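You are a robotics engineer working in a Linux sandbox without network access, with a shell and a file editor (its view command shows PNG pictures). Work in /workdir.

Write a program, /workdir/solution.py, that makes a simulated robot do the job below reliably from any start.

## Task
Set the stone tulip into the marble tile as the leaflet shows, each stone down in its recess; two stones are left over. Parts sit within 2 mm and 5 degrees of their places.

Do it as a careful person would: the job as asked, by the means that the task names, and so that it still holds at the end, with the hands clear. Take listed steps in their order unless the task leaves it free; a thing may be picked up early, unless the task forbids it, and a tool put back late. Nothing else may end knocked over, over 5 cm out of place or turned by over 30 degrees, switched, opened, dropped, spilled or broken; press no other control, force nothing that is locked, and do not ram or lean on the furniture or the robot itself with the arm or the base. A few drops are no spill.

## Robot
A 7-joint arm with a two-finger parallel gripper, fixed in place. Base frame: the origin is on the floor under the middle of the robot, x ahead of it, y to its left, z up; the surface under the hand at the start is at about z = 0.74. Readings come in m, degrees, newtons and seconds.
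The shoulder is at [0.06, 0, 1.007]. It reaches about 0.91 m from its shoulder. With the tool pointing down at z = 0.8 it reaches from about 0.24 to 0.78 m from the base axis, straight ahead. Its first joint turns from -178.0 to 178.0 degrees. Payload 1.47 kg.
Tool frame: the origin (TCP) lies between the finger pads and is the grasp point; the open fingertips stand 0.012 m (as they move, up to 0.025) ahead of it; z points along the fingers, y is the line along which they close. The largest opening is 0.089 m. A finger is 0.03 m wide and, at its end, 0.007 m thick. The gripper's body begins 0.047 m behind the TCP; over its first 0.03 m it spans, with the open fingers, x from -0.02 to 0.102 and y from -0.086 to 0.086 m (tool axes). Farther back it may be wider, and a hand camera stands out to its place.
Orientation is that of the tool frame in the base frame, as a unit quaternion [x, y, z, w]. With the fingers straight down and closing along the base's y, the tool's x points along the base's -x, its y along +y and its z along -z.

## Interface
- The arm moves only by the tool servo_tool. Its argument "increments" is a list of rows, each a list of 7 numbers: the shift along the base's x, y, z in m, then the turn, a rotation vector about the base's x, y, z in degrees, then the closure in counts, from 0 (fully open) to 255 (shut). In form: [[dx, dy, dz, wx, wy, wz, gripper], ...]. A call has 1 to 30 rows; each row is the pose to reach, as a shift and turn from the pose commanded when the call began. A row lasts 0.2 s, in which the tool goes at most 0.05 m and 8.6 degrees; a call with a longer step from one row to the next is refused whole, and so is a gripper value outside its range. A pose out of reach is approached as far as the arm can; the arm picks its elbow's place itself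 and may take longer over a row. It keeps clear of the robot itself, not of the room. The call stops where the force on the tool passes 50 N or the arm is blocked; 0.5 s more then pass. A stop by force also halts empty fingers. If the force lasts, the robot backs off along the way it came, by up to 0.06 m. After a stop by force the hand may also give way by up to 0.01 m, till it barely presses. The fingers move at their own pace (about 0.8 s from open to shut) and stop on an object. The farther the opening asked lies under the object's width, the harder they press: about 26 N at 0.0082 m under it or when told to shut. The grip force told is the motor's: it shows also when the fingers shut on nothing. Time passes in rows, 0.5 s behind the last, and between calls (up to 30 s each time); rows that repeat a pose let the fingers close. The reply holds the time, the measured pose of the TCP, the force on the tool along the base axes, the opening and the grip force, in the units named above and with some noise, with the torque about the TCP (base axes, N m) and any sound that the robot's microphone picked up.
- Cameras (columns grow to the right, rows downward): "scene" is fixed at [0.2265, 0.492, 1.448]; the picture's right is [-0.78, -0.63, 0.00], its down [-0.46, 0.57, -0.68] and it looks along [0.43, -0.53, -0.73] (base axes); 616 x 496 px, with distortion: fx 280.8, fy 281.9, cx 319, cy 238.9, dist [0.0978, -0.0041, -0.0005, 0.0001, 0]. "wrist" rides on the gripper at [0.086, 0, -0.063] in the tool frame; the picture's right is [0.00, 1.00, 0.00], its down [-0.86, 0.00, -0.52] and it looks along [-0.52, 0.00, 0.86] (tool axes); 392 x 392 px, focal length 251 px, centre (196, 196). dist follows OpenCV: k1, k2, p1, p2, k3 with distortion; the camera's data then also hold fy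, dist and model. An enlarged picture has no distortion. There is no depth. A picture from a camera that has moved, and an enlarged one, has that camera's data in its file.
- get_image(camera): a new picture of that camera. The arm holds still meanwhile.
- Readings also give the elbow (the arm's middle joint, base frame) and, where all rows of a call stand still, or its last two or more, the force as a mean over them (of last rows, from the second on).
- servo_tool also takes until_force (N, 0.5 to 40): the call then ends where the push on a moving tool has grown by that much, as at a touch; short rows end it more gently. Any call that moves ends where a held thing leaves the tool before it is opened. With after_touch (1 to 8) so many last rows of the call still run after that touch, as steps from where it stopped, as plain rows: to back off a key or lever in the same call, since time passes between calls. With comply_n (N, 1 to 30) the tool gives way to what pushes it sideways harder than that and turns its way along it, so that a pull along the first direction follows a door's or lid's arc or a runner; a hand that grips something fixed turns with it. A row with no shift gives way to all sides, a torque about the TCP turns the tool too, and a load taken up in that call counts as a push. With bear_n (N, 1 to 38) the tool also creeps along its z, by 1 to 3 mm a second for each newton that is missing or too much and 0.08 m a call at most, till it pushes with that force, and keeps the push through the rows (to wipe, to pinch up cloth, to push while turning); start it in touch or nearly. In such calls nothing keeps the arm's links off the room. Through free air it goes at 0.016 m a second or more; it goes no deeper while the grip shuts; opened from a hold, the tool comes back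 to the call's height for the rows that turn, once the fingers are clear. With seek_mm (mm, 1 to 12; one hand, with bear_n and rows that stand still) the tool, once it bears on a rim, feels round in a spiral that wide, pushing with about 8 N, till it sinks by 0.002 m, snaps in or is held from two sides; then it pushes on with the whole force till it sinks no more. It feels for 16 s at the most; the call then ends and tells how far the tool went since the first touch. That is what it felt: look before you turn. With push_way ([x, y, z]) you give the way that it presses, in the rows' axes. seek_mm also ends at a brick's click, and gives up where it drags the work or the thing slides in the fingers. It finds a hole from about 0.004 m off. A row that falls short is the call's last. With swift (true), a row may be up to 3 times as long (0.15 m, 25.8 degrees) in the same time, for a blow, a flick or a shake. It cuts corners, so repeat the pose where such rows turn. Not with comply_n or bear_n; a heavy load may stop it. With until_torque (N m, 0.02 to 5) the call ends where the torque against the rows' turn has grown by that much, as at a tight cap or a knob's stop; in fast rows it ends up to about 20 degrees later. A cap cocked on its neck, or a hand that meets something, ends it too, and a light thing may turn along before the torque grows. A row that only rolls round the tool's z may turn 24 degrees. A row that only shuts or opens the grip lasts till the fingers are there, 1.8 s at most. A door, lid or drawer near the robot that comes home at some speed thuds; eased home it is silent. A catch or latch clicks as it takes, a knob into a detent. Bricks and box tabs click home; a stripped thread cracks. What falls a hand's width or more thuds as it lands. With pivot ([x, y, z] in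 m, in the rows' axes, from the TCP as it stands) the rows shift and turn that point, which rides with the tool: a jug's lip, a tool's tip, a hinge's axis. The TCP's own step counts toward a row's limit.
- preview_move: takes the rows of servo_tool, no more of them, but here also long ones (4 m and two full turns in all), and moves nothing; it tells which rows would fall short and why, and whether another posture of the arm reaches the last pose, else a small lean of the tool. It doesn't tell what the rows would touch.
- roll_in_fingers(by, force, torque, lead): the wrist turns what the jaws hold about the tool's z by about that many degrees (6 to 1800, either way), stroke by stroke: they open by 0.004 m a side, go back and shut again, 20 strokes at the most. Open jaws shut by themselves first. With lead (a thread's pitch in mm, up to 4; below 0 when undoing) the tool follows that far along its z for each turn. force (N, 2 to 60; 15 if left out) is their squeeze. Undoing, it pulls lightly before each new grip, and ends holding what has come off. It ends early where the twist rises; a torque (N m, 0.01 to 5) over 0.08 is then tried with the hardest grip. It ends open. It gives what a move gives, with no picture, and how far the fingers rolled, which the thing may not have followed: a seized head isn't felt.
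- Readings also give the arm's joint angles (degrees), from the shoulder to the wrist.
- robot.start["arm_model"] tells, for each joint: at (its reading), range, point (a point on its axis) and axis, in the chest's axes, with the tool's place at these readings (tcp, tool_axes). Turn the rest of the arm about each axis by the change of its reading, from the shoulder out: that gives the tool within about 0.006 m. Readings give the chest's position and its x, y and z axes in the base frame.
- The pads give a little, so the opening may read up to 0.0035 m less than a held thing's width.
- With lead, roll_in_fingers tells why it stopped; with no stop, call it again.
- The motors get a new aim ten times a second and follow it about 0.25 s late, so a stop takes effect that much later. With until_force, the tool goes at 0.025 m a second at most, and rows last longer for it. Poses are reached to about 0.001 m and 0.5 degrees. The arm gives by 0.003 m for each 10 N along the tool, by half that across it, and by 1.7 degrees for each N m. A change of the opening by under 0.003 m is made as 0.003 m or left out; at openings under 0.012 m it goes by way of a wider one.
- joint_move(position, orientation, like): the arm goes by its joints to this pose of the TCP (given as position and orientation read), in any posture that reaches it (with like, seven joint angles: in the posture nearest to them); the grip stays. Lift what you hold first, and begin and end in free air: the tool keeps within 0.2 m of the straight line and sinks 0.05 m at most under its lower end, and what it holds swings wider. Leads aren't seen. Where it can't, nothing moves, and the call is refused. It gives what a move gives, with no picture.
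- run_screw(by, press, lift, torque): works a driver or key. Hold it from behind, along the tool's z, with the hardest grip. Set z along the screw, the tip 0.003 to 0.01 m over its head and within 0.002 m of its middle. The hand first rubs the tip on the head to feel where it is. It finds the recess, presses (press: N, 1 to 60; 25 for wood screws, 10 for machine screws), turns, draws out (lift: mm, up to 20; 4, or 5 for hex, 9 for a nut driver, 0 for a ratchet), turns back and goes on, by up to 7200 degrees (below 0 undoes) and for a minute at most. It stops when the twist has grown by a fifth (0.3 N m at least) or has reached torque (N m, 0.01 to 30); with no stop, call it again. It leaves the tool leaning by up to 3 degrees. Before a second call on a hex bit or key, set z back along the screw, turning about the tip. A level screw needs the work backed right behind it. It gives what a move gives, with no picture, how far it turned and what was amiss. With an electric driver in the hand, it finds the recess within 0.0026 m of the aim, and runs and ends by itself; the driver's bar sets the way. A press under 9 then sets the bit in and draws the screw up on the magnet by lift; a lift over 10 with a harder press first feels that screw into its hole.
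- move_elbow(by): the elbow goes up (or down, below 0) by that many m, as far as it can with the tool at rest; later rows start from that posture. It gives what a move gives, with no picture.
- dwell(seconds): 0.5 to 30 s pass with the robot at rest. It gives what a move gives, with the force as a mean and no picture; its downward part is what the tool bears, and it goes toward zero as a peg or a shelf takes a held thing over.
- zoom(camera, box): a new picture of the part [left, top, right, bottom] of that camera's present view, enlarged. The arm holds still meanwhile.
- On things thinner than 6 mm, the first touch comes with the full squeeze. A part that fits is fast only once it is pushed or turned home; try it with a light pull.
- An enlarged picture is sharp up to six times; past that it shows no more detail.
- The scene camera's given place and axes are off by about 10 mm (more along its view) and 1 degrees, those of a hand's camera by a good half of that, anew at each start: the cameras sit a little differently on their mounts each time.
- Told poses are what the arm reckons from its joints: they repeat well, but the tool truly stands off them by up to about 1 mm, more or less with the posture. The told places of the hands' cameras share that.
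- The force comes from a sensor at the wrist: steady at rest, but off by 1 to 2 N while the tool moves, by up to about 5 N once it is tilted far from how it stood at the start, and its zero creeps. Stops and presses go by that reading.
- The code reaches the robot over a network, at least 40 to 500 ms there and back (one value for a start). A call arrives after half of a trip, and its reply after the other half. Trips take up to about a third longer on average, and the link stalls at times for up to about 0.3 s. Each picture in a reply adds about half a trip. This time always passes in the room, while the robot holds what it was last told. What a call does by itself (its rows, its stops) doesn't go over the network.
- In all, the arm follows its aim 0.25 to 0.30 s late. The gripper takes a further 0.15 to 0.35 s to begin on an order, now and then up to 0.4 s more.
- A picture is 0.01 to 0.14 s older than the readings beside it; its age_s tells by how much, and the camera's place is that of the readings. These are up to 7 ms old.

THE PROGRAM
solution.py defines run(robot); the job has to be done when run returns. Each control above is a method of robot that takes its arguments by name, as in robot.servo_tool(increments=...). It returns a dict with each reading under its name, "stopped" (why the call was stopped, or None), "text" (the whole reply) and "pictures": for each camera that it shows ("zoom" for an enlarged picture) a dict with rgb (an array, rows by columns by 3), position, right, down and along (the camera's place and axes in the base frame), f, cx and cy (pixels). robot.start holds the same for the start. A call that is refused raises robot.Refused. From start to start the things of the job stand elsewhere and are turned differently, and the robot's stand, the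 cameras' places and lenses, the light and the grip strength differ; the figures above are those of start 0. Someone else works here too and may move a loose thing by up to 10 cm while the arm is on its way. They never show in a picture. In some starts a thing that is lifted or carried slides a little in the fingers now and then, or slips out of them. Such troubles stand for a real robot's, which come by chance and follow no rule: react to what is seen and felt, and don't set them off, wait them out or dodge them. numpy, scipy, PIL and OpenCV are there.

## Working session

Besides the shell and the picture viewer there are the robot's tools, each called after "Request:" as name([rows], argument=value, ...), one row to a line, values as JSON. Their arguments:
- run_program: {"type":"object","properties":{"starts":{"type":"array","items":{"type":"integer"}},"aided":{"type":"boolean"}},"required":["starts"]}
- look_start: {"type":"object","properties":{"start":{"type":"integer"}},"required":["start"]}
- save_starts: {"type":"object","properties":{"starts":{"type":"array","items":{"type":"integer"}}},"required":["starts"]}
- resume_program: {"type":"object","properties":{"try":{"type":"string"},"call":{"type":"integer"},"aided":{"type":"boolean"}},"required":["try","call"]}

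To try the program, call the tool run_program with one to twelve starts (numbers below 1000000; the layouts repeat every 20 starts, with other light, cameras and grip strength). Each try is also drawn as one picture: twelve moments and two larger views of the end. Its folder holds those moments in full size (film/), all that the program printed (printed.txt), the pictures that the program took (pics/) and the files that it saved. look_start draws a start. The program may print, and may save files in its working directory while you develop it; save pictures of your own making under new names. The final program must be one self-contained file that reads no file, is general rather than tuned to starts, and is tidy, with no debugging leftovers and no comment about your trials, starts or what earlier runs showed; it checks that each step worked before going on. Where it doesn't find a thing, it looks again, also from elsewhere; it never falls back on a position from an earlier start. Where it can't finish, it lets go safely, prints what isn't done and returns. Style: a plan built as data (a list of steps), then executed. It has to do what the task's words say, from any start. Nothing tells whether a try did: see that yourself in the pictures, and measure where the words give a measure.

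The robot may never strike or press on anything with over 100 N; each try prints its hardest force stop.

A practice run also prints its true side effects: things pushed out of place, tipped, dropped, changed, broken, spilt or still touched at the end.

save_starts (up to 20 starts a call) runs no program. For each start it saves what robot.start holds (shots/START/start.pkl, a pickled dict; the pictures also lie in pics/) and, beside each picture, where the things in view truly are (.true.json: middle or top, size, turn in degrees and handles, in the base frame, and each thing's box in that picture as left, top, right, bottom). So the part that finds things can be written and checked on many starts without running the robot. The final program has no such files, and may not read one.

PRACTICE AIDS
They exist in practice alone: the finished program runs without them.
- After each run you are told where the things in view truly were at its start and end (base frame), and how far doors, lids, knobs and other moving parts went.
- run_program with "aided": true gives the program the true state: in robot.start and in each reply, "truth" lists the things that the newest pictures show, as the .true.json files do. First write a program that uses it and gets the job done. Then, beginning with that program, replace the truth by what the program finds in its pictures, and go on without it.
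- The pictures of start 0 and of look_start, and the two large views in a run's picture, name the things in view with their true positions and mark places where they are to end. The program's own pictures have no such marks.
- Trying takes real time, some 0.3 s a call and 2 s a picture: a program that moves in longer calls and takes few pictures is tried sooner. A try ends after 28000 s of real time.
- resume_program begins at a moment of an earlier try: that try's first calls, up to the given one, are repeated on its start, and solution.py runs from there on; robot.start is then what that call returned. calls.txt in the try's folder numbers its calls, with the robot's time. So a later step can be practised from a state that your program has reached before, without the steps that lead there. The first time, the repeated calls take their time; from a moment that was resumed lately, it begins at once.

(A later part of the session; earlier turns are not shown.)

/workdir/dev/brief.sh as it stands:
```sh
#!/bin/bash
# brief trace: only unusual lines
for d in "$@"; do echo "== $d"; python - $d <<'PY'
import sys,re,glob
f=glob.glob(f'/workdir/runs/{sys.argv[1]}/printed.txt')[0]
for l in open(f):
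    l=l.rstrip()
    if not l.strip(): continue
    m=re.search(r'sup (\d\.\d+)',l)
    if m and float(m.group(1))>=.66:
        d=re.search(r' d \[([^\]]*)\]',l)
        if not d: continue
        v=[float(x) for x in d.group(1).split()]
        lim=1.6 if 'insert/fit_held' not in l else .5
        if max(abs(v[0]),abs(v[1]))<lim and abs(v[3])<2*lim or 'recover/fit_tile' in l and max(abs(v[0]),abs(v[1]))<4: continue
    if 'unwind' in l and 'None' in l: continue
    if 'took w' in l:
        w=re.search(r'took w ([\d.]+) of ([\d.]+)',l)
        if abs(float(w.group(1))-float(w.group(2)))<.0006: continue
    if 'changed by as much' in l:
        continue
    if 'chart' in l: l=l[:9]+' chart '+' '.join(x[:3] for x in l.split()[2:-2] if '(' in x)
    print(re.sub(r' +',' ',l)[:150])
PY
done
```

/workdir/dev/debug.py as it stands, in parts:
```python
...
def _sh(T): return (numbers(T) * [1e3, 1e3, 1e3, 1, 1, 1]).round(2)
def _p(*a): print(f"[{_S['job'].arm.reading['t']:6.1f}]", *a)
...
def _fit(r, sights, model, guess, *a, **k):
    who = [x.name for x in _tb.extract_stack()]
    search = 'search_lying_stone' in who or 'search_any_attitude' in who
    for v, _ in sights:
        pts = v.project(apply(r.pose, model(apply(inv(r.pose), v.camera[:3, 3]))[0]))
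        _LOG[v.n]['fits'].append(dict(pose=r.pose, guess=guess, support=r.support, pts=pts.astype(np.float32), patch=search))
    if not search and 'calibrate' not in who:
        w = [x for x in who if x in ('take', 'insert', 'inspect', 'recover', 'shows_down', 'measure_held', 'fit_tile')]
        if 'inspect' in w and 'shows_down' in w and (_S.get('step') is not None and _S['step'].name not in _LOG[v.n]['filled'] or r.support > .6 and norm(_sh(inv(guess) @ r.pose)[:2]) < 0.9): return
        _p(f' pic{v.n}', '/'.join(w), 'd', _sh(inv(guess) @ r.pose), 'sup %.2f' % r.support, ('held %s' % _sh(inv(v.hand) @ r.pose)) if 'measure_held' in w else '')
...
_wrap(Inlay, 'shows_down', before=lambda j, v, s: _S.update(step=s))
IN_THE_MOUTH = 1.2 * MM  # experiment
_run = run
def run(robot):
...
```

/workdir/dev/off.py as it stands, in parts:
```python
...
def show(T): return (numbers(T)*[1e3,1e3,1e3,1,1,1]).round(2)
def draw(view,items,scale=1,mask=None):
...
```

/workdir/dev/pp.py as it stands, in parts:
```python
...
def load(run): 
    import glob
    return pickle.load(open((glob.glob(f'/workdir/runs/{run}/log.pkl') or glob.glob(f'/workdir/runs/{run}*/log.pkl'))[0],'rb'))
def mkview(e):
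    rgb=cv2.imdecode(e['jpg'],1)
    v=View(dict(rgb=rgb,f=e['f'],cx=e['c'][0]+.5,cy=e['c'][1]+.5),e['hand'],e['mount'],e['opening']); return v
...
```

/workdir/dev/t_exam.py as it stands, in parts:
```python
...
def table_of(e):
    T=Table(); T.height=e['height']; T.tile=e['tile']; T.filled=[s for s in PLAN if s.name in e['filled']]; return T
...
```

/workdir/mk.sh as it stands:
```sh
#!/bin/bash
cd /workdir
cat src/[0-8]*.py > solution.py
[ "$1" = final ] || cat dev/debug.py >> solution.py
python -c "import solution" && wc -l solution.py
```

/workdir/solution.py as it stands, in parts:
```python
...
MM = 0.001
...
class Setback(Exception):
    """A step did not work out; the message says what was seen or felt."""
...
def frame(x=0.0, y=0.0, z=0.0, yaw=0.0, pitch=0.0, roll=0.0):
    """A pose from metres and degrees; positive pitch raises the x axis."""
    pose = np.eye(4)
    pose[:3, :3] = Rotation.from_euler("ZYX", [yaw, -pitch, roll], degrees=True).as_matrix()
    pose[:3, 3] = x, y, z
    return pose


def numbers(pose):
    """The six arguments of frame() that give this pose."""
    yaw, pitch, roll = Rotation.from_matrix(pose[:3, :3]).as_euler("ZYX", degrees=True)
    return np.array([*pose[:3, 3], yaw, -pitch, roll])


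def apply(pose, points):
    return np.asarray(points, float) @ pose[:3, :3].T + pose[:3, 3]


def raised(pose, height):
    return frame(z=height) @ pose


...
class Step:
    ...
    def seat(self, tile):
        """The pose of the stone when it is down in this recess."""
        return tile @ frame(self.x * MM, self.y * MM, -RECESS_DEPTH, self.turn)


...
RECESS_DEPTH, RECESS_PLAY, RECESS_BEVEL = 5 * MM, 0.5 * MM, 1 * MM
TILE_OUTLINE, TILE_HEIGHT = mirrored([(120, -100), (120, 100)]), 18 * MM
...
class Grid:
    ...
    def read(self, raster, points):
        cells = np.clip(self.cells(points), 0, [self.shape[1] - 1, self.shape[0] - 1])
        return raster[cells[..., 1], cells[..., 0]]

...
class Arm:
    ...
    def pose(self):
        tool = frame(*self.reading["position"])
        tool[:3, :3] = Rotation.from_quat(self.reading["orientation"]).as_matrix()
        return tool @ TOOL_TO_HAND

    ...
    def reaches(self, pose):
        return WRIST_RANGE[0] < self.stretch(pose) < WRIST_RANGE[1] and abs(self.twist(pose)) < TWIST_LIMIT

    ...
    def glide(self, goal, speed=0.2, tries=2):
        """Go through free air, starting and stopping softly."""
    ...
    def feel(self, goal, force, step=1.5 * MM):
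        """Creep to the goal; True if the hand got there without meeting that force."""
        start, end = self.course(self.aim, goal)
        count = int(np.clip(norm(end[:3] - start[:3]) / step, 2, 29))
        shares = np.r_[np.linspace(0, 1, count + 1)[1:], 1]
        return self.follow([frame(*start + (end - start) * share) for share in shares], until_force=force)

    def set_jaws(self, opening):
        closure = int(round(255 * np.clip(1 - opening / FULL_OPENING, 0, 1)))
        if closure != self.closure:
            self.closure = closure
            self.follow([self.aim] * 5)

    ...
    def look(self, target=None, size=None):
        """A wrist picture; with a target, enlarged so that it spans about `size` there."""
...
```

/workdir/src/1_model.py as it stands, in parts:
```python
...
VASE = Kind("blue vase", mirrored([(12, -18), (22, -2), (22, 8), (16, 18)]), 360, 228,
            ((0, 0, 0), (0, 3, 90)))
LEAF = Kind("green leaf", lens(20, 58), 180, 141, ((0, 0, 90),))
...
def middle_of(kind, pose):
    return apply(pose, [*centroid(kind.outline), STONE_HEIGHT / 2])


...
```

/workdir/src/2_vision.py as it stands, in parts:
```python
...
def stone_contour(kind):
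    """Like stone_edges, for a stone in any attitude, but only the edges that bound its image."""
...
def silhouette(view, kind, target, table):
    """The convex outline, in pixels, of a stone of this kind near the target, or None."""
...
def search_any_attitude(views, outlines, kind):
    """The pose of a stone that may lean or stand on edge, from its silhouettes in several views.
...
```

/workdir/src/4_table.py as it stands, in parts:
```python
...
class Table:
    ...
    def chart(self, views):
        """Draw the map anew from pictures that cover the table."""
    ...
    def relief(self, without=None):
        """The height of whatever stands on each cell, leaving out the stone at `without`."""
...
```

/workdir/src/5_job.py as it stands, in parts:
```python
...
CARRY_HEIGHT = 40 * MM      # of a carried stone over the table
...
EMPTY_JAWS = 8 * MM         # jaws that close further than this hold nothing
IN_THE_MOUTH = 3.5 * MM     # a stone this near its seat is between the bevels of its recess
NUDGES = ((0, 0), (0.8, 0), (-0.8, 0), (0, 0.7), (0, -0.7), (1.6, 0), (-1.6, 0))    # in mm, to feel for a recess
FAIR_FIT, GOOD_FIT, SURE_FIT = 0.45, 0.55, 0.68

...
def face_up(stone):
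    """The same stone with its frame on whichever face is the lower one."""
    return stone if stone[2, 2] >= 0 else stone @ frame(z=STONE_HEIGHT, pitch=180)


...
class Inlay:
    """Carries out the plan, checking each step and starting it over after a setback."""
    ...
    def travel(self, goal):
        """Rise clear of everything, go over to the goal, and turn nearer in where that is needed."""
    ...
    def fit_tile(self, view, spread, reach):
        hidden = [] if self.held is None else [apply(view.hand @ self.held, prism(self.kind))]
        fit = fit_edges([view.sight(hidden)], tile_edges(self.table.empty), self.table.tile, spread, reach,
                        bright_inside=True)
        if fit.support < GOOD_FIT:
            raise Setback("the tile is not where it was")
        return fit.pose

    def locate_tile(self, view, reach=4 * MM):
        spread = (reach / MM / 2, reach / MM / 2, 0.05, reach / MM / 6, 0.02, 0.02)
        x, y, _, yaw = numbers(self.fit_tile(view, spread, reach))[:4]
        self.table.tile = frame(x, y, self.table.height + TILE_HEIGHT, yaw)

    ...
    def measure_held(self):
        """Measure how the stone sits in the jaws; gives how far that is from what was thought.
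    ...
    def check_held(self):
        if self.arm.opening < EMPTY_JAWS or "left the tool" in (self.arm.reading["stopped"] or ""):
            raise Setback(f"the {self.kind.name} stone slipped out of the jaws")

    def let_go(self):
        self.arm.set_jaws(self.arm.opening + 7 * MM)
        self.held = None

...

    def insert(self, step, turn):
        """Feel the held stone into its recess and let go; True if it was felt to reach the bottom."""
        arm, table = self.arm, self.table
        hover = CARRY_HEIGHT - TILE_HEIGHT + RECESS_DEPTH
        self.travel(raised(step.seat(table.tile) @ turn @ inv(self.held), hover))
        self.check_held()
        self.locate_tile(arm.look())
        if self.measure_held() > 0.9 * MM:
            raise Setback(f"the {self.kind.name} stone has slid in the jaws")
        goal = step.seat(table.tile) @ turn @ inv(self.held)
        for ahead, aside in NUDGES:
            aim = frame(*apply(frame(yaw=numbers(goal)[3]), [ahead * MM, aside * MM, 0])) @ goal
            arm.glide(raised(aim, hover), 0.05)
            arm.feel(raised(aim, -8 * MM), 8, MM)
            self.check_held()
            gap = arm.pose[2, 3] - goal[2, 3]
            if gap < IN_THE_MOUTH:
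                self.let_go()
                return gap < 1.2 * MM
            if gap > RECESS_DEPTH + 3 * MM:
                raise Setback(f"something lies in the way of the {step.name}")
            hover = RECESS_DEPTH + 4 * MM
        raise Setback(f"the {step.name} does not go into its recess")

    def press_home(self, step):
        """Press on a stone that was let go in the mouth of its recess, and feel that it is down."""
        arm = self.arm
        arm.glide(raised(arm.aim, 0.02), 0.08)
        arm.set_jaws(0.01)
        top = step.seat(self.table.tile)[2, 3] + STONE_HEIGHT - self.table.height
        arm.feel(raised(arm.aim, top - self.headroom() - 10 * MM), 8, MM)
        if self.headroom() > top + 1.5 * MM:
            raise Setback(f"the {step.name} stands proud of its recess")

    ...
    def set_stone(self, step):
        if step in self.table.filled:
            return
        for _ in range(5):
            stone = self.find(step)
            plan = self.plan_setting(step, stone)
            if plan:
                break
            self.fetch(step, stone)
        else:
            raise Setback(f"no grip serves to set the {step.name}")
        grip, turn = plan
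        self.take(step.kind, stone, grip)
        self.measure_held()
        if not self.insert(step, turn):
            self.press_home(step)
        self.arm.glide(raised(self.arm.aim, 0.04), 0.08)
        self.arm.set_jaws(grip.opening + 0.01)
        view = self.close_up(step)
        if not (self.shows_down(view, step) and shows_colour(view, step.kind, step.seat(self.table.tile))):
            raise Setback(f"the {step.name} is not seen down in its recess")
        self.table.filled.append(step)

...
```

Request:
run_program(starts=[15,33,29,17,27,20])

```text
start 15: the program ran to its end; ended at 726 s after 390 calls; force stops 0; side effects: none; picture: runs/010_start15/film.png
truly, at the start (base frame, m): marble tile middle [0.395, 0.16, 0.749], turned 110.0 degrees; blue vase stone middle [0.554, 0.362, 0.746], turned -72.0 degrees; green leaf stone middle [0.655, 0.109, 0.746], turned -139.0 degrees; green leaf stone middle [0.574, 0.444, 0.746], turned -97.0 degrees; red petal stone middle [0.71, 0.037, 0.746], turned 12.0 degrees; orange teardrop stone middle [0.658, 0.364, 0.747], turned -79.0 degrees; orange teardrop stone middle [0.498, -0.071, 0.747], turned 82.0 degrees; teal round stone middle [0.742, -0.065, 0.746], turned 34.0 degrees; teal round stone middle [0.396, 0.364, 0.746], turned 18.0 degrees; purple square stone middle [0.731, 0.257, 0.746], turned -180.0 degrees; purple square stone middle [0.679, -0.078, 0.746], turned -160.0 degrees; yellow petal stone middle [0.72, 0.43, 0.746], turned -75.0 degrees
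truly, at the end (base frame, m): marble tile middle [0.395, 0.16, 0.749], turned 110.0 degrees; blue vase stone middle [0.459, 0.183, 0.759], turned 110.0 degrees; green leaf stone middle [0.427, 0.125, 0.759], turned -18.0 degrees; green leaf stone middle [0.396, 0.208, 0.759], turned -122.0 degrees; red petal stone middle [0.338, 0.139, 0.759], turned 110.0 degrees; orange teardrop stone middle [0.336, 0.182, 0.76], turned 86.0 degrees; orange teardrop stone middle [0.364, 0.105, 0.76], turned 134.0 degrees; teal round stone middle [0.32, 0.229, 0.759], turned 91.0 degrees; teal round stone middle [0.383, 0.059, 0.759], turned -25.0 degrees; purple square stone middle [0.426, 0.261, 0.759], turned -115.0 degrees; purple square stone middle [0.484, 0.103, 0.759], turned -115.0 degrees; black round stone middle [0.625, -0.13, 0.746], turned -90.0 degrees

start 33: the program ran to its end; ended at 592 s after 302 calls; force stops 0; side effects: none; picture: runs/010_start33/film.png
truly, at the start (base frame, m): marble tile middle [0.396, 0.161, 0.749], turned -149.0 degrees; blue vase stone middle [0.506, 0.4, 0.746], turned 11.0 degrees; green leaf stone middle [0.627, 0.125, 0.746], turned 64.0 degrees; green leaf stone middle [0.572, 0.36, 0.746], turned 2.0 degrees; red petal stone middle [0.865, -0.088, 0.746], turned -56.0 degrees; orange teardrop stone middle [0.721, 0.376, 0.747], turned -63.0 degrees; orange teardrop stone middle [0.402, -0.024, 0.747], turned 70.0 degrees; teal round stone middle [0.654, 0.034, 0.746], turned 77.0 degrees; teal round stone middle [0.483, 0.499, 0.746], turned -54.0 degrees; purple square stone middle [0.668, 0.307, 0.746], turned 128.0 degrees; purple square stone middle [0.643, 0.181, 0.746], turned 106.0 degrees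; black round stone middle [0.625, -0.08, 0.746], turned -90.0 degrees
truly, at the end (base frame, m): marble tile middle [0.396, 0.161, 0.749], turned -149.0 degrees; blue vase stone middle [0.362, 0.22, 0.759], turned -149.0 degrees; green leaf stone middle [0.424, 0.199, 0.759], turned 83.0 degrees; green leaf stone middle [0.349, 0.154, 0.759], turned -21.0 degrees; red petal stone middle [0.427, 0.11, 0.759], turned 31.0 degrees; orange teardrop stone middle [0.385, 0.099, 0.76], turned -173.0 degrees; orange teardrop stone middle [0.456, 0.142, 0.76], turned -125.0 degrees; teal round stone middle [0.498, 0.169, 0.759], turned 99.0 degrees; teal round stone middle [0.341, 0.075, 0.759], turned 166.0 degrees; purple square stone middle [0.291, 0.173, 0.759], turned 76.0 degrees; purple square stone middle [0.436, 0.26, 0.759], turned 166.0 degrees; black round stone middle [0.625, -0.08, 0.746], turned -90.0 degrees

start 29: the program ran to its end; ended at 744 s after 312 calls; force stops 0; side effects: none; picture: runs/010_start29/film.png
truly, at the start (base frame, m): marble tile middle [0.424, 0.188, 0.749], turned -136.0 degrees; blue vase stone middle [0.485, 0.393, 0.746], turned -37.0 degrees; green leaf stone middle [0.623, -0.021, 0.746], turned -158.0 degrees; green leaf stone middle [0.563, 0.517, 0.746], turned -56.0 degrees; red petal stone middle [0.704, -0.081, 0.746], turned 95.0 degrees; orange teardrop stone middle [0.747, 0.234, 0.747], turned 3.0 degrees; orange teardrop stone middle [0.457, -0.141, 0.747], turned 75.0 degrees; teal round stone middle [0.754, 0.044, 0.746], turned -110.0 degrees; teal round stone middle [0.649, 0.355, 0.746], turned 120.0 degrees; purple square stone middle [0.771, 0.335, 0.746], turned -114.0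 degrees; purple square stone middle [0.629, 0.066, 0.746], turned -64.0 degrees; black round stone middle [0.625, -0.08, 0.746], turned -90.0 degrees
truly, at the end (base frame, m): marble tile middle [0.424, 0.188, 0.749], turned -136.0 degrees; blue vase stone middle [0.377, 0.237, 0.759], turned -136.0 degrees; green leaf stone middle [0.443, 0.231, 0.759], turned -84.0 degrees; green leaf stone middle [0.38, 0.17, 0.759], turned -8.0 degrees; red petal stone middle [0.465, 0.145, 0.759], turned 44.0 degrees; orange teardrop stone middle [0.487, 0.182, 0.76], turned -112.0 degrees; orange teardrop stone middle [0.428, 0.124, 0.76], turned -160.0 degrees; teal round stone middle [0.391, 0.091, 0.759], turned 179.0 degrees; teal round stone middle [0.521, 0.218, 0.759], turned 111.0 degrees; purple square stone middle [0.319, 0.176, 0.759], turned 179.0 degrees; purple square stone middle [0.441, 0.292, 0.759], turned -1.0 degrees

start 17: the program ran to its end; ended at 590 s after 300 calls; force stops 0; side effects: none; picture: runs/010_start17/film.png
truly, at the start (base frame, m): marble tile middle [0.498, 0.284, 0.749], turned 177.0 degrees; blue vase stone middle [0.515, 0.471, 0.746], turned -24.0 degrees; green leaf stone middle [0.689, 0.184, 0.746], turned 110.0 degrees; green leaf stone middle [0.642, 0.562, 0.746], turned -27.0 degrees; red petal stone middle [0.744, 0.019, 0.746], turned 164.0 degrees; orange teardrop stone middle [0.758, 0.361, 0.747], turned -52.0 degrees; orange teardrop stone middle [0.395, 0.002, 0.747], turned 86.0 degrees; teal round stone middle [0.701, 0.101, 0.746], turned 156.0 degrees; teal round stone middle [0.434, 0.51, 0.746], turned -114.0 degrees; purple square stone middle [0.72, 0.433, 0.746], turned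 -71.0 degrees; purple square stone middle [0.495, 0.118, 0.746], turned -78.0 degrees; black round stone middle [0.625, 0.02, 0.746], turned -90.0 degrees
truly, at the end (base frame, m): marble tile middle [0.498, 0.284, 0.749], turned 177.0 degrees; blue vase stone middle [0.501, 0.352, 0.759], turned 177.0 degrees; green leaf stone middle [0.542, 0.3, 0.759], turned 49.0 degrees; green leaf stone middle [0.455, 0.304, 0.759], turned -55.0 degrees; red petal stone middle [0.495, 0.224, 0.759], turned 178.0 degrees; orange teardrop stone middle [0.536, 0.234, 0.76], turned -158.0 degrees; orange teardrop stone middle [0.455, 0.238, 0.76], turned 154.0 degrees; teal round stone middle [0.587, 0.234, 0.759], turned 178.0 degrees; teal round stone middle [0.405, 0.242, 0.759], turned -138.0 degrees; purple square stone middle [0.585, 0.344, 0.759], turned -48.0 degrees; purple square stone middle [0.417, 0.352, 0.759], turned -48.0 degrees; black round stone middle [0.625, 0.02, 0.746], turned -90.0 degrees; leaflet middle [0.939, 0.307, 0.873], turned -87.0 degrees

start 27: the program ran to its end; ended at 640 s after 273 calls; force stops 0; side effects: none; picture: runs/010_start27/film.png
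truly, at the start (base frame, m): marble tile middle [0.538, 0.044, 0.749], turned -1.0 degrees; blue vase stone middle [0.533, 0.235, 0.746], turned -110.0 degrees; green leaf stone middle [0.764, -0.052, 0.746], turned 117.0 degrees; green leaf stone middle [0.504, 0.353, 0.746], turned -114.0 degrees; red petal stone middle [0.84, -0.286, 0.746], turned -25.0 degrees; orange teardrop stone middle [0.711, 0.088, 0.747], turned 135.0 degrees; orange teardrop stone middle [0.561, -0.379, 0.747], turned 20.0 degrees; teal round stone middle [0.622, -0.229, 0.746], turned -8.0 degrees; teal round stone middle [0.424, 0.286, 0.746], turned 130.0 degrees; purple square stone middle [0.65, 0.268, 0.746], turned -22.0 degrees; purple square stone middle [0.685, -0.202, 0.746], turned 147.0 degrees
truly, at the end (base frame, m): marble tile middle [0.538, 0.044, 0.749], turned -1.0 degrees; blue vase stone middle [0.536, -0.025, 0.759], turned -1.0 degrees; green leaf stone middle [0.494, 0.027, 0.759], turned -129.0 degrees; green leaf stone middle [0.581, 0.025, 0.759], turned -53.0 degrees; red petal stone middle [0.539, 0.103, 0.759], turned -1.0 degrees; orange teardrop stone middle [0.498, 0.092, 0.76], turned 22.0 degrees; orange teardrop stone middle [0.579, 0.091, 0.76], turned -25.0 degrees; teal round stone middle [0.63, 0.088, 0.759], turned 21.0 degrees; teal round stone middle [0.448, 0.091, 0.759], turned 112.0 degrees; purple square stone middle [0.621, -0.022, 0.759], turned -46.0 degrees; purple square stone middle [0.452, -0.019, 0.759], turned 134.0 degrees; black round stone middle [0.625, -0.28, 0.746], turned -90.0 degrees; yellow petal stone middle [0.72, 0.28, 0.746], turned -75.0 degrees; leaflet middle [0.928, 0.005, 0.873], turned -90.0 degrees

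start 20: the program ran to its end; ended at 540 s after 275 calls; force stops 0; side effects: none; picture: runs/010_start20/film.png
truly, at the start (base frame, m): marble tile middle [0.625, 0.242, 0.749], turned -87.0 degrees; blue vase stone middle [0.45, 0.326, 0.746], turned 45.0 degrees; green leaf stone middle [0.622, 0.026, 0.746], turned 75.0 degrees; green leaf stone middle [0.624, 0.572, 0.746], turned -146.0 degrees; red petal stone middle [0.734, -0.088, 0.746], turned -20.0 degrees; orange teardrop stone middle [0.731, 0.431, 0.747], turned 129.0 degrees; orange teardrop stone middle [0.413, 0.019, 0.747], turned -14.0 degrees; teal round stone middle [0.681, -0.039, 0.746], turned 118.0 degrees; teal round stone middle [0.576, 0.498, 0.746], turned -105.0 degrees; purple square stone middle [0.556, 0.444, 0.746], turned 82.0 degrees; purple square stone middle [0.574, -0.028, 0.746], turned 172.0 degrees; black round stone middle [0.625, -0.03, 0.746], turned -90.0 degrees
truly, at the end (base frame, m): marble tile middle [0.625, 0.242, 0.749], turned -87.0 degrees; blue vase stone middle [0.557, 0.239, 0.759], turned -87.0 degrees; green leaf stone middle [0.605, 0.285, 0.759], turned 144.0 degrees; green leaf stone middle [0.609, 0.198, 0.759], turned -139.0 degrees; red petal stone middle [0.685, 0.245, 0.759], turned -87.0 degrees; orange teardrop stone middle [0.671, 0.285, 0.76], turned -63.0 degrees; orange teardrop stone middle [0.675, 0.203, 0.76], turned -111.0 degrees; teal round stone middle [0.675, 0.153, 0.759], turned 138.0 degrees; teal round stone middle [0.667, 0.335, 0.759], turned -110.0 degrees; purple square stone middle [0.557, 0.323, 0.759], turned 48.0 degrees; purple square stone middle [0.565, 0.155, 0.759], turned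 -132.0 degrees; black round stone middle [0.625, -0.03, 0.746], turned -90.0 degrees; leaflet middle [0.946, 0.321, 0.873], turned -98.0 degrees; yellow petal stone middle [0.72, 0.53, 0.746], turned -75.0 degrees
```

```bash
cd /workdir && cat > dev/odd.sh <<'EOF'
#!/bin/bash
cd /workdir
dev/brief.sh "$@" | grep -v "STEP\|calib\|chart\|PUT DOWN\|FETCH\|TILE\|inspected 10\|inspect/\|PRESS_HOME\|PERCH\|Setback: the move was stopped in row.*held\|insert/fit_tile.*sup 0.[6-9]\|take d.*sup 0.[6-9]" | sed 's/stop stopped in row [0-9]*: the held thing left the tool; the commanded pose is/SLIP/' | cut -c1-130
EOF
chmod +x dev/odd.sh; dev/odd.sh 010_start15 010_start33 010_start29 010_start17 010_start27 010_start20 | head -70
cat > dev/gaps.py <<'EOF'
import re,sys,glob
for f in sorted(glob.glob(f'/workdir/runs/{sys.argv[1]}/printed.txt')):
    out=[];cur=None
    for l in open(f):
        if 'STEP' in l: step=l.split()[-1]
        if 'insert/measure_held' in l: cur=[]; out.append((step,cur)); continue
        m=re.search(r'was ask err \[([^\]]*)\]',l)
        if m and cur is not None: cur.append(round(float(m.group(1).split()[2])-8,1))
        elif 'SHORT' not in l: cur=None
    print(f.split('/')[3],' '.join(s[:3]+':'+','.join(map(str,g)) for s,g in out))
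EOF
python dev/gaps.py '010_*'
```

```text
== 010_start15
[ 91.0] SLIP err [4.6 8.5 0.3] F [-0.1, -0.1, 0.2] w 0.0 [34.9, 10.2, -9.4, 133
[ 127.6] stop SHORT err [ 0.5 -2.6 1.3] F [0.1, 0.0, -0.3] w 0.0887 [17.0, -16.2, 13.5, 138.2, 4.3, 57.7, -77.8]
[ 137.1] inspected 0 ['vase', 'left leaf', 'right leaf']
[ 154.9] pic30 ATTITUDE blue vase [463.38 197.47 757.6 131.47 -0.41 -0.03] SUP 0.88
[ 167.9] took w 0.036 of 0.0367 grip [ -0.14 0.04 26.13 178.53 -0.41 -0.04] pitch 0 r 0.449 q [0.3, 15.9, 25.4, 132.8, -12.5, 33.5
Setback: the green leaf stone has slid in the jaws.
[ 292.4] inspected 1 ['left leaf', 'right leaf', 'middle petal']
[ 552.8] SLIP err [ 31. -22.1 0.6] F [-0.5, 0.4, 0.1] w 0.0 [-15.6, 20.8, 23.4,
[ 596.8] inspected 7 ['right round', 'left square', 'right square']
[ 612.4] pic110 measure_held d [ 0.48 0.18 -0.05 -5.25 0.01 -0. ] sup 0.82 held [ 0.3 0.13 -30.92 -5.01 0.16 -0.05]
[ 619.5] pic112 insert/measure_held d [ 0.02 0.03 -0.08 3.49 0.03 0. ] sup 0.84 held [ 0.31 0.16 -31. -1.52 0.18 -0.06]
All ten stones are down in their recesses.
== 010_start33
Setback: the jaws closed to 0 mm, not on the purple square stone.
[ 531.4] inspected 9 ['right square']
All ten stones are down in their recesses.
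== 010_start29
Setback: the jaws closed to 0 mm, not on the green leaf stone.
[ 201.8] inspected 1 ['left leaf', 'right leaf', 'middle petal']
All ten stones are down in their recesses.
== 010_start17
All ten stones are down in their recesses.
== 010_start27
[ 247.5] SLIP err [-0.1 0.2 -0.4] F [0.0, 0.3, 0.0] w 0.0243 [-35.1, 71.6, 25.2,
[ 247.5] took w 0.0243 of 0.0496 grip [ 7.33 2.71 28.16 -159.79 49.93 0.03] pitch 50 r 0.830 q [-35.1, 71.6, 25.2, 65.2, 10.8, -0.
All ten stones are down in their recesses.
== 010_start20
[ 109.3] pic19 shows_down d [ 0.13 0.27 -0.04 -0.08 0. 0.03] sup 0.65
[ 242.3] pic37 insert/fit_tile d [ 0.4 0.15 -0.03 0.04 -0. 0. ] sup 0.59
All ten stones are down in their recesses.
010_start15 vas:-0.1 lea: lea:0.0 lea:0.5 pet:-0.1 tea:0.2 tea:0.2 rou:0.3 rou:0.5 squ:0.0 squ:0.0
010_start17 vas:-0.3 lea:2.9,1.9,-0.3 lea:0.0 pet:0.4 tea:-0.4 tea:-0.2 rou:0.0 rou:0.2 squ:2.8,4.0,-0.2 squ:2.9,3.5,-0.6
010_start20 vas:2.0,3.2,-0.9 lea:0.0 lea:-0.1 pet:0.0 tea:-0.4 tea:-0.3 rou:-0.7 rou:-0.1 squ:-0.2 squ:-0.3
010_start27 vas:-0.3 lea:-0.2 lea:-0.2 pet:-0.3 tea:-0.3 tea:0.7 rou:-0.3 rou:3.1,3.1,-0.5 squ:-0.1 squ:-0.3
010_start29 vas:-0.7 lea:0.0 lea:0.2 pet:3.6,3.6,2.7 tea:0.0 tea:-0.1 rou:-0.3 rou:-0.1 squ:2.8,3.5,-0.4 squ:-0.2
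010_start33 vas:-0.3 lea:0.1 lea:0.0 pet:0.1 tea:3.4,-0.1 tea:-0.3 rou:0.0 rou:-0.2 squ:-0.2 squ:-0.5
```

```bash
cd /workdir && awk '/STEP middle petal/{f=1} /STEP left teardrop/{f=0} f' runs/010_start29/printed.txt | grep -v unwind | sed 's/  */ /g;s/stopped in row.*was ask/touch/' | cut -c1-150 | tail -12; grep -h "TILE" runs/010_*/printed.txt; grep -h "calib" runs/010_*/printed.txt | grep -v None | cut -c1-130
```

```text
[ 316.4] pic46 lying red petal [704.86 -81.13 740.73 94.77 -0.01 0.11] sup 0.89
[ 321.6] pic47 take d [ 0.01 -0.23 -0.31 -0.1 -0.01 -0.01] sup 0.89 
[ 331.3] took w 0.024 of 0.0240 grip [ 0. 0. 30.75 -90. -0. 0. ] pitch 0 r 0.650 q [-1.2, 49.0, -8.4, 77.9, 7.9, 53.9, -16.1]
[ 331.3] pic48 measure_held d [-0.27 0.22 -0.09 -0.11 -0. -0.04] sup 0.84 held [ -0.49 -0.04 -31.07 89.86 -0.04 -0.17]
[ 339.9] pic49 insert/fit_tile d [-0.21 0.21 -0.04 0.15 -0. -0. ] sup 0.73 
[ 339.9] pic50 insert/measure_held d [ 0.09 -0.08 -0.13 0.01 -0.01 -0.08] sup 0.83 held [ -0.41 0.05 -31.2 89.87 -0.04 -0.26]
[ 348.3] stop touch err [ 0.5 -0.2 11.6] F [0.0, -0.2, -0.1] w 0.024 
[ 352.7] stop touch err [ 0.4 0. 11.6] F [-0.1, -0.1, -0.3] w 0.024 
[ 357.5] stop touch err [ 0.2 -0.5 10.7] F [0.9, -0.5, 0.1] w 0.024 
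[ 361.8] stop touche err [-0.1 0.5 12. ] F [0.0, -0.3, -0.2] w 0.024 
[ 366.8] stop touch err [0.3 0.2 7.5] F [0.3, -0.4, 0.7] w 0.024 
[ 373.2] pic51 shows_down d [ 0.08 -0.09 -0.01 0.17 -0. 0.01] sup 0.87 
TILE [393.94 159.65 758.27 110.37  -0.     0.  ] pictures 130 cpu 22
TILE [496.43 283.27 757.42 177.69  -0.     0.  ] pictures 85 cpu 12
TILE [625.42 241.58 758.67 -87.31  -0.     0.  ] pictures 82 cpu 11
TILE [538.76  42.06 758.21  -1.25  -0.     0.  ] pictures 82 cpu 11
TILE [ 425.54  188.03  758.45 -136.33   -0.      0.  ] pictures 94 cpu 14
TILE [ 395.46  161.1   758.63 -148.99   -0.      0.  ] pictures 94 cpu 14
[  58.7] calib 6 [ 2.31 -1.71  1.75 -0.2  -0.14  0.57] [393.91 159.74 758.27 110.38  -0.     0.  ] misfit 0.57 0.7582545454545455
[  63.7] calib 6 [ 1.16  2.74 -2.16 -0.68 -0.37  0.09] [496.46 283.46 757.42 177.71  -0.     0.  ] misfit 0.95 0.7574218181818182
[  57.7] calib 6 [ 2.93 -2.75 -1.79 -0.19 -0.38 -0.02] [625.38 241.45 758.67 -87.32  -0.     0.  ] misfit 0.61 0.7587218181818182
[  74.7] calib 6 [ 0.31 -3.64 -3.52  0.57 -0.25  0.02] [538.69  42.46 758.21  -1.27  -0.     0.  ] misfit 0.41 0.7582363636363637
[  76.1] calib 6 [ 3.86  9.21  0.79  0.3   0.26 -0.14] [ 425.02  187.9   758.45 -136.37   -0.      0.  ] misfit 0.91 0.75852181818
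[  59.5] calib 6 [-7.77  0.44  8.13 -0.11  0.08  0.47] [ 395.43  161.2   758.63 -148.99   -0.      0.  ] misfit 0.43 0.75863272727
```

```bash
cd /workdir && python - <<'EOF'
s=open('src/5_job.py').read()
old=s[s.index("    def insert("):s.index("    def press_home")]
new='''    def aim_at_recess(self, step, turn):
        """Carry the stone over its recess; gives the pose of the hand at which it will be down."""
        hover = CARRY_HEIGHT - TILE_HEIGHT + RECESS_DEPTH
        self.travel(raised(step.seat(self.table.tile) @ turn @ inv(self.held), hover))
        self.check_held()
        self.locate_tile(self.arm.look())
        if self.measure_held() > 0.9 * MM:
            raise Setback(f"the {self.kind.name} stone has slid in the jaws")
        return step.seat(self.table.tile) @ turn @ inv(self.held)

    def probe(self, goal):
        """Lower the held stone until it bears on something; gives how far above the goal that is."""
        arm = self.arm
        arm.glide(raised(goal, max(arm.aim[2, 3] - goal[2, 3], RECESS_DEPTH + 4 * MM)), 0.05)
        arm.feel(raised(goal, -8 * MM), 8, MM)
        self.check_held()
        gap = arm.pose[2, 3] - goal[2, 3]
        if gap > RECESS_DEPTH + 3 * MM:
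            raise Setback(f"something lies in the way of the {self.kind.name} stone")
        return gap

    def insert(self, step, goal):
        """Feel the stone into its recess, going on from wherever it sank deepest, and let go."""
        heading, least = frame(yaw=numbers(goal)[3]), np.inf
        for nudge in NUDGES:
            aim = frame(*apply(heading, [*nudge, 0]) * MM) @ goal
            gap = self.probe(aim)
            if gap < ON_THE_BOTTOM:
                self.let_go()
                return
            if gap < least - 0.3 * MM:
                goal, least = aim, gap
        if self.probe(goal) > IN_THE_MOUTH:
            raise Setback(f"the {step.name} does not go into its recess")
        self.let_go()
        self.press_home(step)

'''
s=s.replace(old,new)
s=s.replace("""        if not self.insert(step, turn):
            self.press_home(step)
""","""        self.insert(step, self.aim_at_recess(step, turn))
""")
old=s[s.index("IN_THE_MOUTH = 3.5"):s.index("FAIR_FIT, GOOD_FIT")]
new='''IN_THE_MOUTH = 3.6 * MM     # a stone this near its seat is between the bevels of its recess
ON_THE_BOTTOM = 1.2 * MM
NUDGES = ((-0.2, 0), (-0.7, 0), (0.8, 0), (0, 0.6), (0, -0.6), (-1.2, 0), (1.2, 0))     # ahead and aside, in mm
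'''
s=s.replace(old,new)
open('src/5_job.py','w').write(s)
s=open('dev/debug.py').read()
s=s.replace("IN_THE_MOUTH = 1.2 * MM  # experiment\n","")
s=s.replace("if x in ('take', 'insert', 'inspect', 'recover', 'shows_down', 'measure_held', 'fit_tile')]","if x in ('take', 'aim_at_recess', 'inspect', 'recover', 'shows_down', 'measure_held', 'fit_tile')]; w = [x.replace('aim_at_recess', 'insert') for x in w]")
open('dev/debug.py','w').write(s)
open('dev/chaos.py','w').write('''
# ======== practice only: let stones fall over the tile to exercise the recovery ========
_aim = Inlay.aim_at_recess
def _chaos(j, step, turn):
    rng = _S.setdefault('rng', np.random.default_rng(int(abs(j.table.tile[0, 3]) * 1e7)))
    done = _S.setdefault('dropped', set())
    if step.name not in done and rng.random() < 0.5:
        done.add(step.name)
        goal = raised(step.seat(j.table.tile) @ turn @ inv(j.held), CARRY_HEIGHT - TILE_HEIGHT + RECESS_DEPTH)
        sc = rng.choice([0.008, 0.03, 0.06])
        goal = frame(*rng.normal(size=2) * sc) @ goal @ frame(yaw=rng.normal() * 20)
        if j.arm.reaches(goal):
            j.travel(goal)
            _p('CHAOS drop', step.name, _sh(inv(j.table.tile) @ j.arm.pose @ j.held))
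            j.arm.set_jaws(j.arm.opening + 0.006); j.arm.set_jaws(0)
            raise Setback('chaos')
    return _aim(j, step, turn)
Inlay.aim_at_recess = _chaos
''')
s=open('mk.sh').read()
s=s.replace('python -c','[ "$1" = chaos ] && cat dev/chaos.py >> solution.py\npython -c')
open('mk.sh','w').write(s)
EOF
./mk.sh chaos
```

```text
1498 solution.py
```

Request:
run_program(starts=[21,23,24,36])

```text
start 21: the program ran to its end; ended at 1060 s after 516 calls; force stops 0; side effects: none; picture: runs/011_start21/film.png
truly, at the start (base frame, m): marble tile middle [0.554, 0.282, 0.749], turned -21.0 degrees; blue vase stone middle [0.425, 0.465, 0.746], turned 110.0 degrees; green leaf stone middle [0.614, 0.093, 0.746], turned -38.0 degrees; green leaf stone middle [0.524, 0.469, 0.746], turned -147.0 degrees; red petal stone middle [0.674, -0.049, 0.746], turned 18.0 degrees; orange teardrop stone middle [0.767, 0.448, 0.747], turned 121.0 degrees; orange teardrop stone middle [0.477, -0.005, 0.747], turned -144.0 degrees; teal round stone middle [0.762, 0.113, 0.746], turned 110.0 degrees; teal round stone middle [0.413, 0.536, 0.746], turned 138.0 degrees; purple square stone middle [0.543, 0.059, 0.746], turned 100.0 degrees
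truly, at the end (base frame, m): marble tile middle [0.554, 0.282, 0.749], turned -21.0 degrees; blue vase stone middle [0.529, 0.219, 0.759], turned -22.0 degrees; green leaf stone middle [0.588, 0.249, 0.759], turned -73.0 degrees; green leaf stone middle [0.507, 0.281, 0.759], turned -149.0 degrees; red petal stone middle [0.576, 0.338, 0.759], turned 159.0 degrees; orange teardrop stone middle [0.533, 0.341, 0.76], turned 3.0 degrees; orange teardrop stone middle [0.609, 0.312, 0.76], turned -46.0 degrees; teal round stone middle [0.656, 0.292, 0.759], turned 160.0 degrees; teal round stone middle [0.486, 0.358, 0.759], turned 113.0 degrees; purple square stone middle [0.609, 0.192, 0.759], turned -66.0 degrees; purple square stone middle [0.453, 0.253, 0.759], turned 114.0 degrees; black round stone middle [0.625, 0.02, 0.746], turned -90.0 degrees; leaflet middle [0.936, 0.405, 0.873], turned -97.0 degrees

start 23: the program ran to its end; ended at 763 s after 423 calls; force stops 0; side effects: none; picture: runs/011_start23/film.png
truly, at the start (base frame, m): marble tile middle [0.606, 0.199, 0.749], turned 91.0 degrees; blue vase stone middle [0.421, 0.35, 0.746], turned 149.0 degrees; green leaf stone middle [0.668, 0.001, 0.746], turned 108.0 degrees; green leaf stone middle [0.547, 0.376, 0.746], turned -96.0 degrees; red petal stone middle [0.726, -0.077, 0.746], turned -6.0 degrees; orange teardrop stone middle [0.734, 0.373, 0.747], turned -75.0 degrees; orange teardrop stone middle [0.553, -0.074, 0.747], turned 45.0 degrees; teal round stone middle [0.77, 0.059, 0.746], turned 165.0 degrees; teal round stone middle [0.496, 0.542, 0.746], turned 24.0 degrees; purple square stone middle [0.526, 0.42, 0.746], turned -121.0 degrees; purple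 square stone middle [0.598, 0.009, 0.746], turned 103.0 degrees
truly, at the end (base frame, m): marble tile middle [0.606, 0.199, 0.749], turned 91.0 degrees; blue vase stone middle [0.674, 0.2, 0.759], turned 91.0 degrees; green leaf stone middle [0.624, 0.155, 0.759], turned 143.0 degrees; green leaf stone middle [0.691, 0.228, 0.768], turned -31.0 degrees; red petal stone middle [0.726, -0.077, 0.746], turned -6.0 degrees; orange teardrop stone middle [0.734, 0.373, 0.747], turned -75.0 degrees; orange teardrop stone middle [0.553, -0.074, 0.747], turned 45.0 degrees; teal round stone middle [0.77, 0.059, 0.746], turned 165.0 degrees; teal round stone middle [0.496, 0.542, 0.746], turned 24.0 degrees; purple square stone middle [0.526, 0.42, 0.746], turned -121.0 degrees; purple square stone middle [0.598, 0.009, 0.746], turned 103.0 degrees; black round stone middle [0.625, -0.08, 0.746], turned -90.0 degrees; leaflet middle [0.916, 0.129, 0.873], turned -94.0 degrees; yellow petal stone middle [0.72, 0.48, 0.746], turned -75.0 degrees

start 24: the program ran to its end; ended at 1454 s after 787 calls; force stops 0; side effects: none; picture: runs/011_start24/film.png
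truly, at the start (base frame, m): marble tile middle [0.687, 0.101, 0.749], turned -91.0 degrees; blue vase stone middle [0.526, 0.254, 0.746], turned -94.0 degrees; green leaf stone middle [0.58, -0.096, 0.746], turned -70.0 degrees; green leaf stone middle [0.544, 0.32, 0.746], turned 74.0 degrees; red petal stone middle [0.789, -0.103, 0.746], turned 1.0 degrees; orange teardrop stone middle [0.684, 0.339, 0.747], turned 1.0 degrees; orange teardrop stone middle [0.491, -0.22, 0.747], turned -30.0 degrees; teal round stone middle [0.643, -0.091, 0.746], turned -84.0 degrees; teal round stone middle [0.584, 0.436, 0.746], turned 52.0 degrees; purple square stone middle [0.753, 0.286, 0.746], turned -117.0 degrees; purple square stone middle [0.403, -0.031, 0.746], turned -144.0 degrees; black round stone middle [0.675, -0.18, 0.746], turned -90.0 degrees
truly, at the end (base frame, m): marble tile middle [0.687, 0.101, 0.749], turned -91.0 degrees; blue vase stone middle [0.619, 0.102, 0.759], turned -90.0 degrees; green leaf stone middle [0.668, 0.057, 0.759], turned -142.0 degrees; green leaf stone middle [0.669, 0.145, 0.759], turned 141.0 degrees; red petal stone middle [0.746, 0.1, 0.759], turned 89.0 degrees; orange teardrop stone middle [0.735, 0.141, 0.76], turned -67.0 degrees; orange teardrop stone middle [0.734, 0.059, 0.76], turned -113.0 degrees; teal round stone middle [0.732, 0.009, 0.759], turned -90.0 degrees; teal round stone middle [0.733, 0.191, 0.759], turned 22.0 degrees; purple square stone middle [0.624, 0.186, 0.759], turned -136.0 degrees; purple square stone middle [0.622, 0.018, 0.759], turned -45.0 degrees; black round stone middle [0.675, -0.18, 0.746], turned -90.0 degrees; leaflet middle [0.988, 0.202, 0.873], turned -80.0 degrees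; yellow petal stone middle [0.77, 0.38, 0.746], turned -75.0 degrees

start 36: the program ran to its end; ended at 1002 s after 532 calls; force stops 0; side effects: none; picture: runs/011_start36/film.png
truly, at the start (base frame, m): marble tile middle [0.447, 0.275, 0.749], turned -5.0 degrees; blue vase stone middle [0.532, 0.482, 0.746], turned -42.0 degrees; green leaf stone middle [0.643, 0.137, 0.746], turned -22.0 degrees; green leaf stone middle [0.609, 0.474, 0.746], turned 49.0 degrees; red petal stone middle [0.738, -0.096, 0.746], turned 101.0 degrees; orange teardrop stone middle [0.734, 0.423, 0.747], turned 150.0 degrees; orange teardrop stone middle [0.678, -0.129, 0.747], turned -9.0 degrees; teal round stone middle [0.753, 0.115, 0.746], turned 51.0 degrees; teal round stone middle [0.454, 0.488, 0.746], turned -144.0 degrees; purple square stone middle [0.788, 0.345, 0.746], turned 34.0 degrees; purple square stone middle [0.678, 0.057, 0.746], turned 62.0 degrees; black round stone middle [0.625, -0.03, 0.746], turned -90.0 degrees
truly, at the end (base frame, m): marble tile middle [0.447, 0.275, 0.749], turned -5.0 degrees; blue vase stone middle [0.441, 0.208, 0.759], turned -5.0 degrees; green leaf stone middle [0.304, 0.549, 0.747], turned 77.0 degrees; green leaf stone middle [0.609, 0.474, 0.747], turned 50.0 degrees; red petal stone middle [0.738, -0.096, 0.746], turned 101.0 degrees; orange teardrop stone middle [0.734, 0.423, 0.747], turned 150.0 degrees; orange teardrop stone middle [0.678, -0.129, 0.747], turned -9.0 degrees; teal round stone middle [0.454, 0.488, 0.746], turned -144.0 degrees; purple square stone middle [0.788, 0.345, 0.746], turned 34.0 degrees; purple square stone middle [0.678, 0.057, 0.746], turned 62.0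 degrees; yellow petal stone middle [0.72, 0.53, 0.746], turned -75.0 degrees
```

```bash
cd /workdir && g(){ grep "CHAOS\|Setback\|ATTITUDE\|FETCH\|PUT DOWN\|STEP\|stop SHORT\|Not done" runs/$1/printed.txt | grep -v "Setback: chaos" | sed 's/  */ /g' | cut -c1-120 | uniq -f1 | awk '!(/STEP/ && seen[$3 $4 $5]++)' | head -$2; echo; }; g 011_start23 24; g 011_start36 42
```

```text
[ 57.9] STEP vase
[ 83.4] CHAOS drop vase [ 47.39 -67.99 22. 12.57 -0.12 0.02]
[ 123.0] stop SHORT err [ 0.5 -3.6 0.6] F [-0.1, 0.1, 0.0] w 0.0888 [8.1, 24.1, 19.4, 91.0, -8.4, 66.5, -70.5]
[ 149.5] pic29 ATTITUDE blue vase [673.32 246.71 759.44 103.16 0.18 1.21] SUP 0.83
[ 149.5] FETCH r 0.661
[ 176.6] PUT DOWN [430.1 269.3 766.2 28.82 0.11 -0.03]
[ 213.1] STEP left leaf
[ 247.9] STEP right leaf
[ 272.1] CHAOS drop right leaf [ 16.99 -80.4 21.91 -28.81 -0.09 0.07]
[ 335.3] pic60 ATTITUDE green leaf [700.74 232.65 777.16 170.4 -43.9 -65. ] SUP 0.39
Setback: no green leaf stone was found.
[ 394.1] pic75 ATTITUDE green leaf [ 693.16 222.51 776.55 -24.97 56.26 -104.09] SUP 0.42
[ 412.9] pic78 ATTITUDE green leaf [695.09 215.69 769.5 162.83 -21.17 111.54] SUP 0.38
Setback: no green leaf stone was found.
[ 469.5] pic93 ATTITUDE green leaf [ 699.94 232.71 775.06 -166.35 -34.7 -46.4 ] SUP 0.39
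Setback: no green leaf stone was found.
[ 501.0] stop SHORT err [-1.3 -2.7 1.3] F [0.3, -0.3, 0.4] w 0.0888 [7.7, 23.7, 20.0, 91.7, -8.5, 66.2, -70.4]
[ 527.5] pic108 ATTITUDE green leaf [ 692.27 223.47 777.65 45.93 45.09 -164.47] SUP 0.38
[ 546.4] pic111 ATTITUDE green leaf [704.06 223.59 765.79 -17.93 6.84 71.59] SUP 0.36
Setback: no green leaf stone was found.
[ 603.6] pic126 ATTITUDE green leaf [690.34 221.65 771.08 158. -74.85 102.22] SUP 0.48
[ 622.4] pic129 ATTITUDE green leaf [701.43 224.45 766.31 -16.65 13.62 67.49] SUP 0.36
Setback: no green leaf stone was found.
[ 680.0] pic144 ATTITUDE green leaf [ 699.57 232.59 774.68 -167.07 -33.49 -47.11] SUP 0.40

[ 65.0] STEP vase
Setback: the blue vase stone is not where it was.
[ 143.1] CHAOS drop vase [ 7.93 -75.73 22.11 29.19 -0.05 -0.05]
[ 208.5] pic45 ATTITUDE blue vase [ 445.43 202.13 771.14 -154.64 -2.88 -169.61] SUP 0.65
Setback: no blue vase stone was found.
[ 266.3] pic61 ATTITUDE blue vase [ 445.52 202.49 770.75 -154.95 -1.99 -168.89] SUP 0.74
[ 266.3] FETCH r 0.436
[ 299.3] PUT DOWN [296.9 529.4 766.3 153.77 10.13 0. ]
[ 340.4] STEP left leaf
[ 366.1] CHAOS drop left leaf [ -93.87 18.04 21.79 -112.24 -0.16 0.04]
[ 431.6] pic87 ATTITUDE green leaf [ 353.45 295.73 758.13 -114.06 -0.19 -0.45] SUP 0.80
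[ 431.6] FETCH r 0.417
[ 463.7] PUT DOWN [303.4 549.1 767.5 165.75 -0.23 -0.03]
[ 476.0] FETCH r 0.725
Setback: there is no free room on the table.
[ 545.5] FETCH r 0.725
Setback: there is no free room on the table.
[ 636.1] pic121 ATTITUDE green leaf [ 453.22 493.82 740.16 -173.93 -0.26 -78.01] SUP 0.36
[ 643.1] FETCH r 0.726
Setback: there is no free room on the table.
[ 719.0] FETCH r 0.726
Setback: there is no free room on the table.
[ 793.9] FETCH r 0.726
Setback: there is no free room on the table.
[ 868.9] FETCH r 0.726
Setback: there is no free room on the table.
[ 959.5] pic184 ATTITUDE green leaf [ 453.55 494.16 741.6 -174.89 0.79 -78.28] SUP 0.35
[ 966.6] FETCH r 0.726
Setback: there is no free room on the table.
Not done: left leaf, right leaf, middle petal, left teardrop, right teardrop, left round, right round, left square, righ
```

```bash
cd /workdir && cat > dev/t_odd.py <<'EOF'
exec(open('/workdir/dev/t_exam.py').read().split("if __name__=='__main__':\n  sup")[0])
def odd(run,n,k,tgt,show_=True):
    L=load(run); m=n
    while m<n+3 and L[m]['who']=='examine': m+=1
    vs=[mkview(e) for e in L[n:m]]; T=table_of(L[n]); tgt=np.array(tgt)
    os_=[silhouette(v,k,tgt,T) for v in vs]
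    vs,os_=zip(*[(v,o) for v,o in zip(vs,os_) if o is not None])
    f=search_any_attitude(vs,os_,k)
    print(run,n,show(face_up(f.pose)),'sup %.2f'%f.support,'mid',middle_of(k,f.pose)*1e3)
    ims=[]
    for v,o in zip(vs,os_):
        im=draw(v,[(stone_contour(k),f.pose,(255,0,255))]); cv2.polylines(im,[o.astype(np.int32)],True,(255,0,0),1); ims.append(im)
    return np.hstack(ims+[ims[0]*0]*(3-len(ims)))
if __name__=='__main__':
    a=odd('011_start23',60,LEAF,(.691,.228,.768)); b=odd('011_start36',45,VASE,(.445,.202,.765))
    L=load('011_start36'); ref=L[121]; T=table_of(ref)
    n=max(i for i in range(121) if L[i]['who']=='survey'); vs=[mkview(e) for e in L[n-7:121] if e['who'] in('survey','inspect') and e['f']<260]
    T.chart(vs)
    m=np.dstack([T.bare*120,(T.relief()>T.height+.001)*255,T.bare*120]).astype(np.uint8)[::-1]
    m=cv2.resize(m,(566,784),interpolation=cv2.INTER_AREA)
    cv2.imwrite('v/a.png',np.hstack([np.vstack([a,b]),m]))
    for v in vs[:8]: 
        c=v.colours; w=np.s_[150:250,150:250]; print(np.percentile(c.hue[w],[10,50,90]),np.percentile(c.saturation[w],[10,50,90]))
EOF
python dev/t_odd.py
```

```text
011_start23 60 [694.87 233.14 769.28 155.29 -84.69 -83.83] sup 0.75 mid [691.53 227.56 769.35]
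011_start36 45 [447.02 200.29 758.37  25.36   2.88 -10.39] sup 0.65 mid [445.88 201.96 764.61]
[67.9  75.07 80.1 ] [0.19 0.19 0.2 ]
[72.92 78.57 82.16] [0.19 0.19 0.2 ]
[32.57 60.89 80.12] [0.02 0.19 0.21]
[73.74 78.98 84.48] [0.18 0.18 0.19]
[36.64 67.41 77.52] [0.14 0.18 0.2 ]
[29.38 64.49 75.73] [0.11 0.18 0.2 ]
[68.41 74.7  79.67] [0.18 0.19 0.2 ]
[66.26 71.93 76.68] [0.18 0.19 0.2 ]
```

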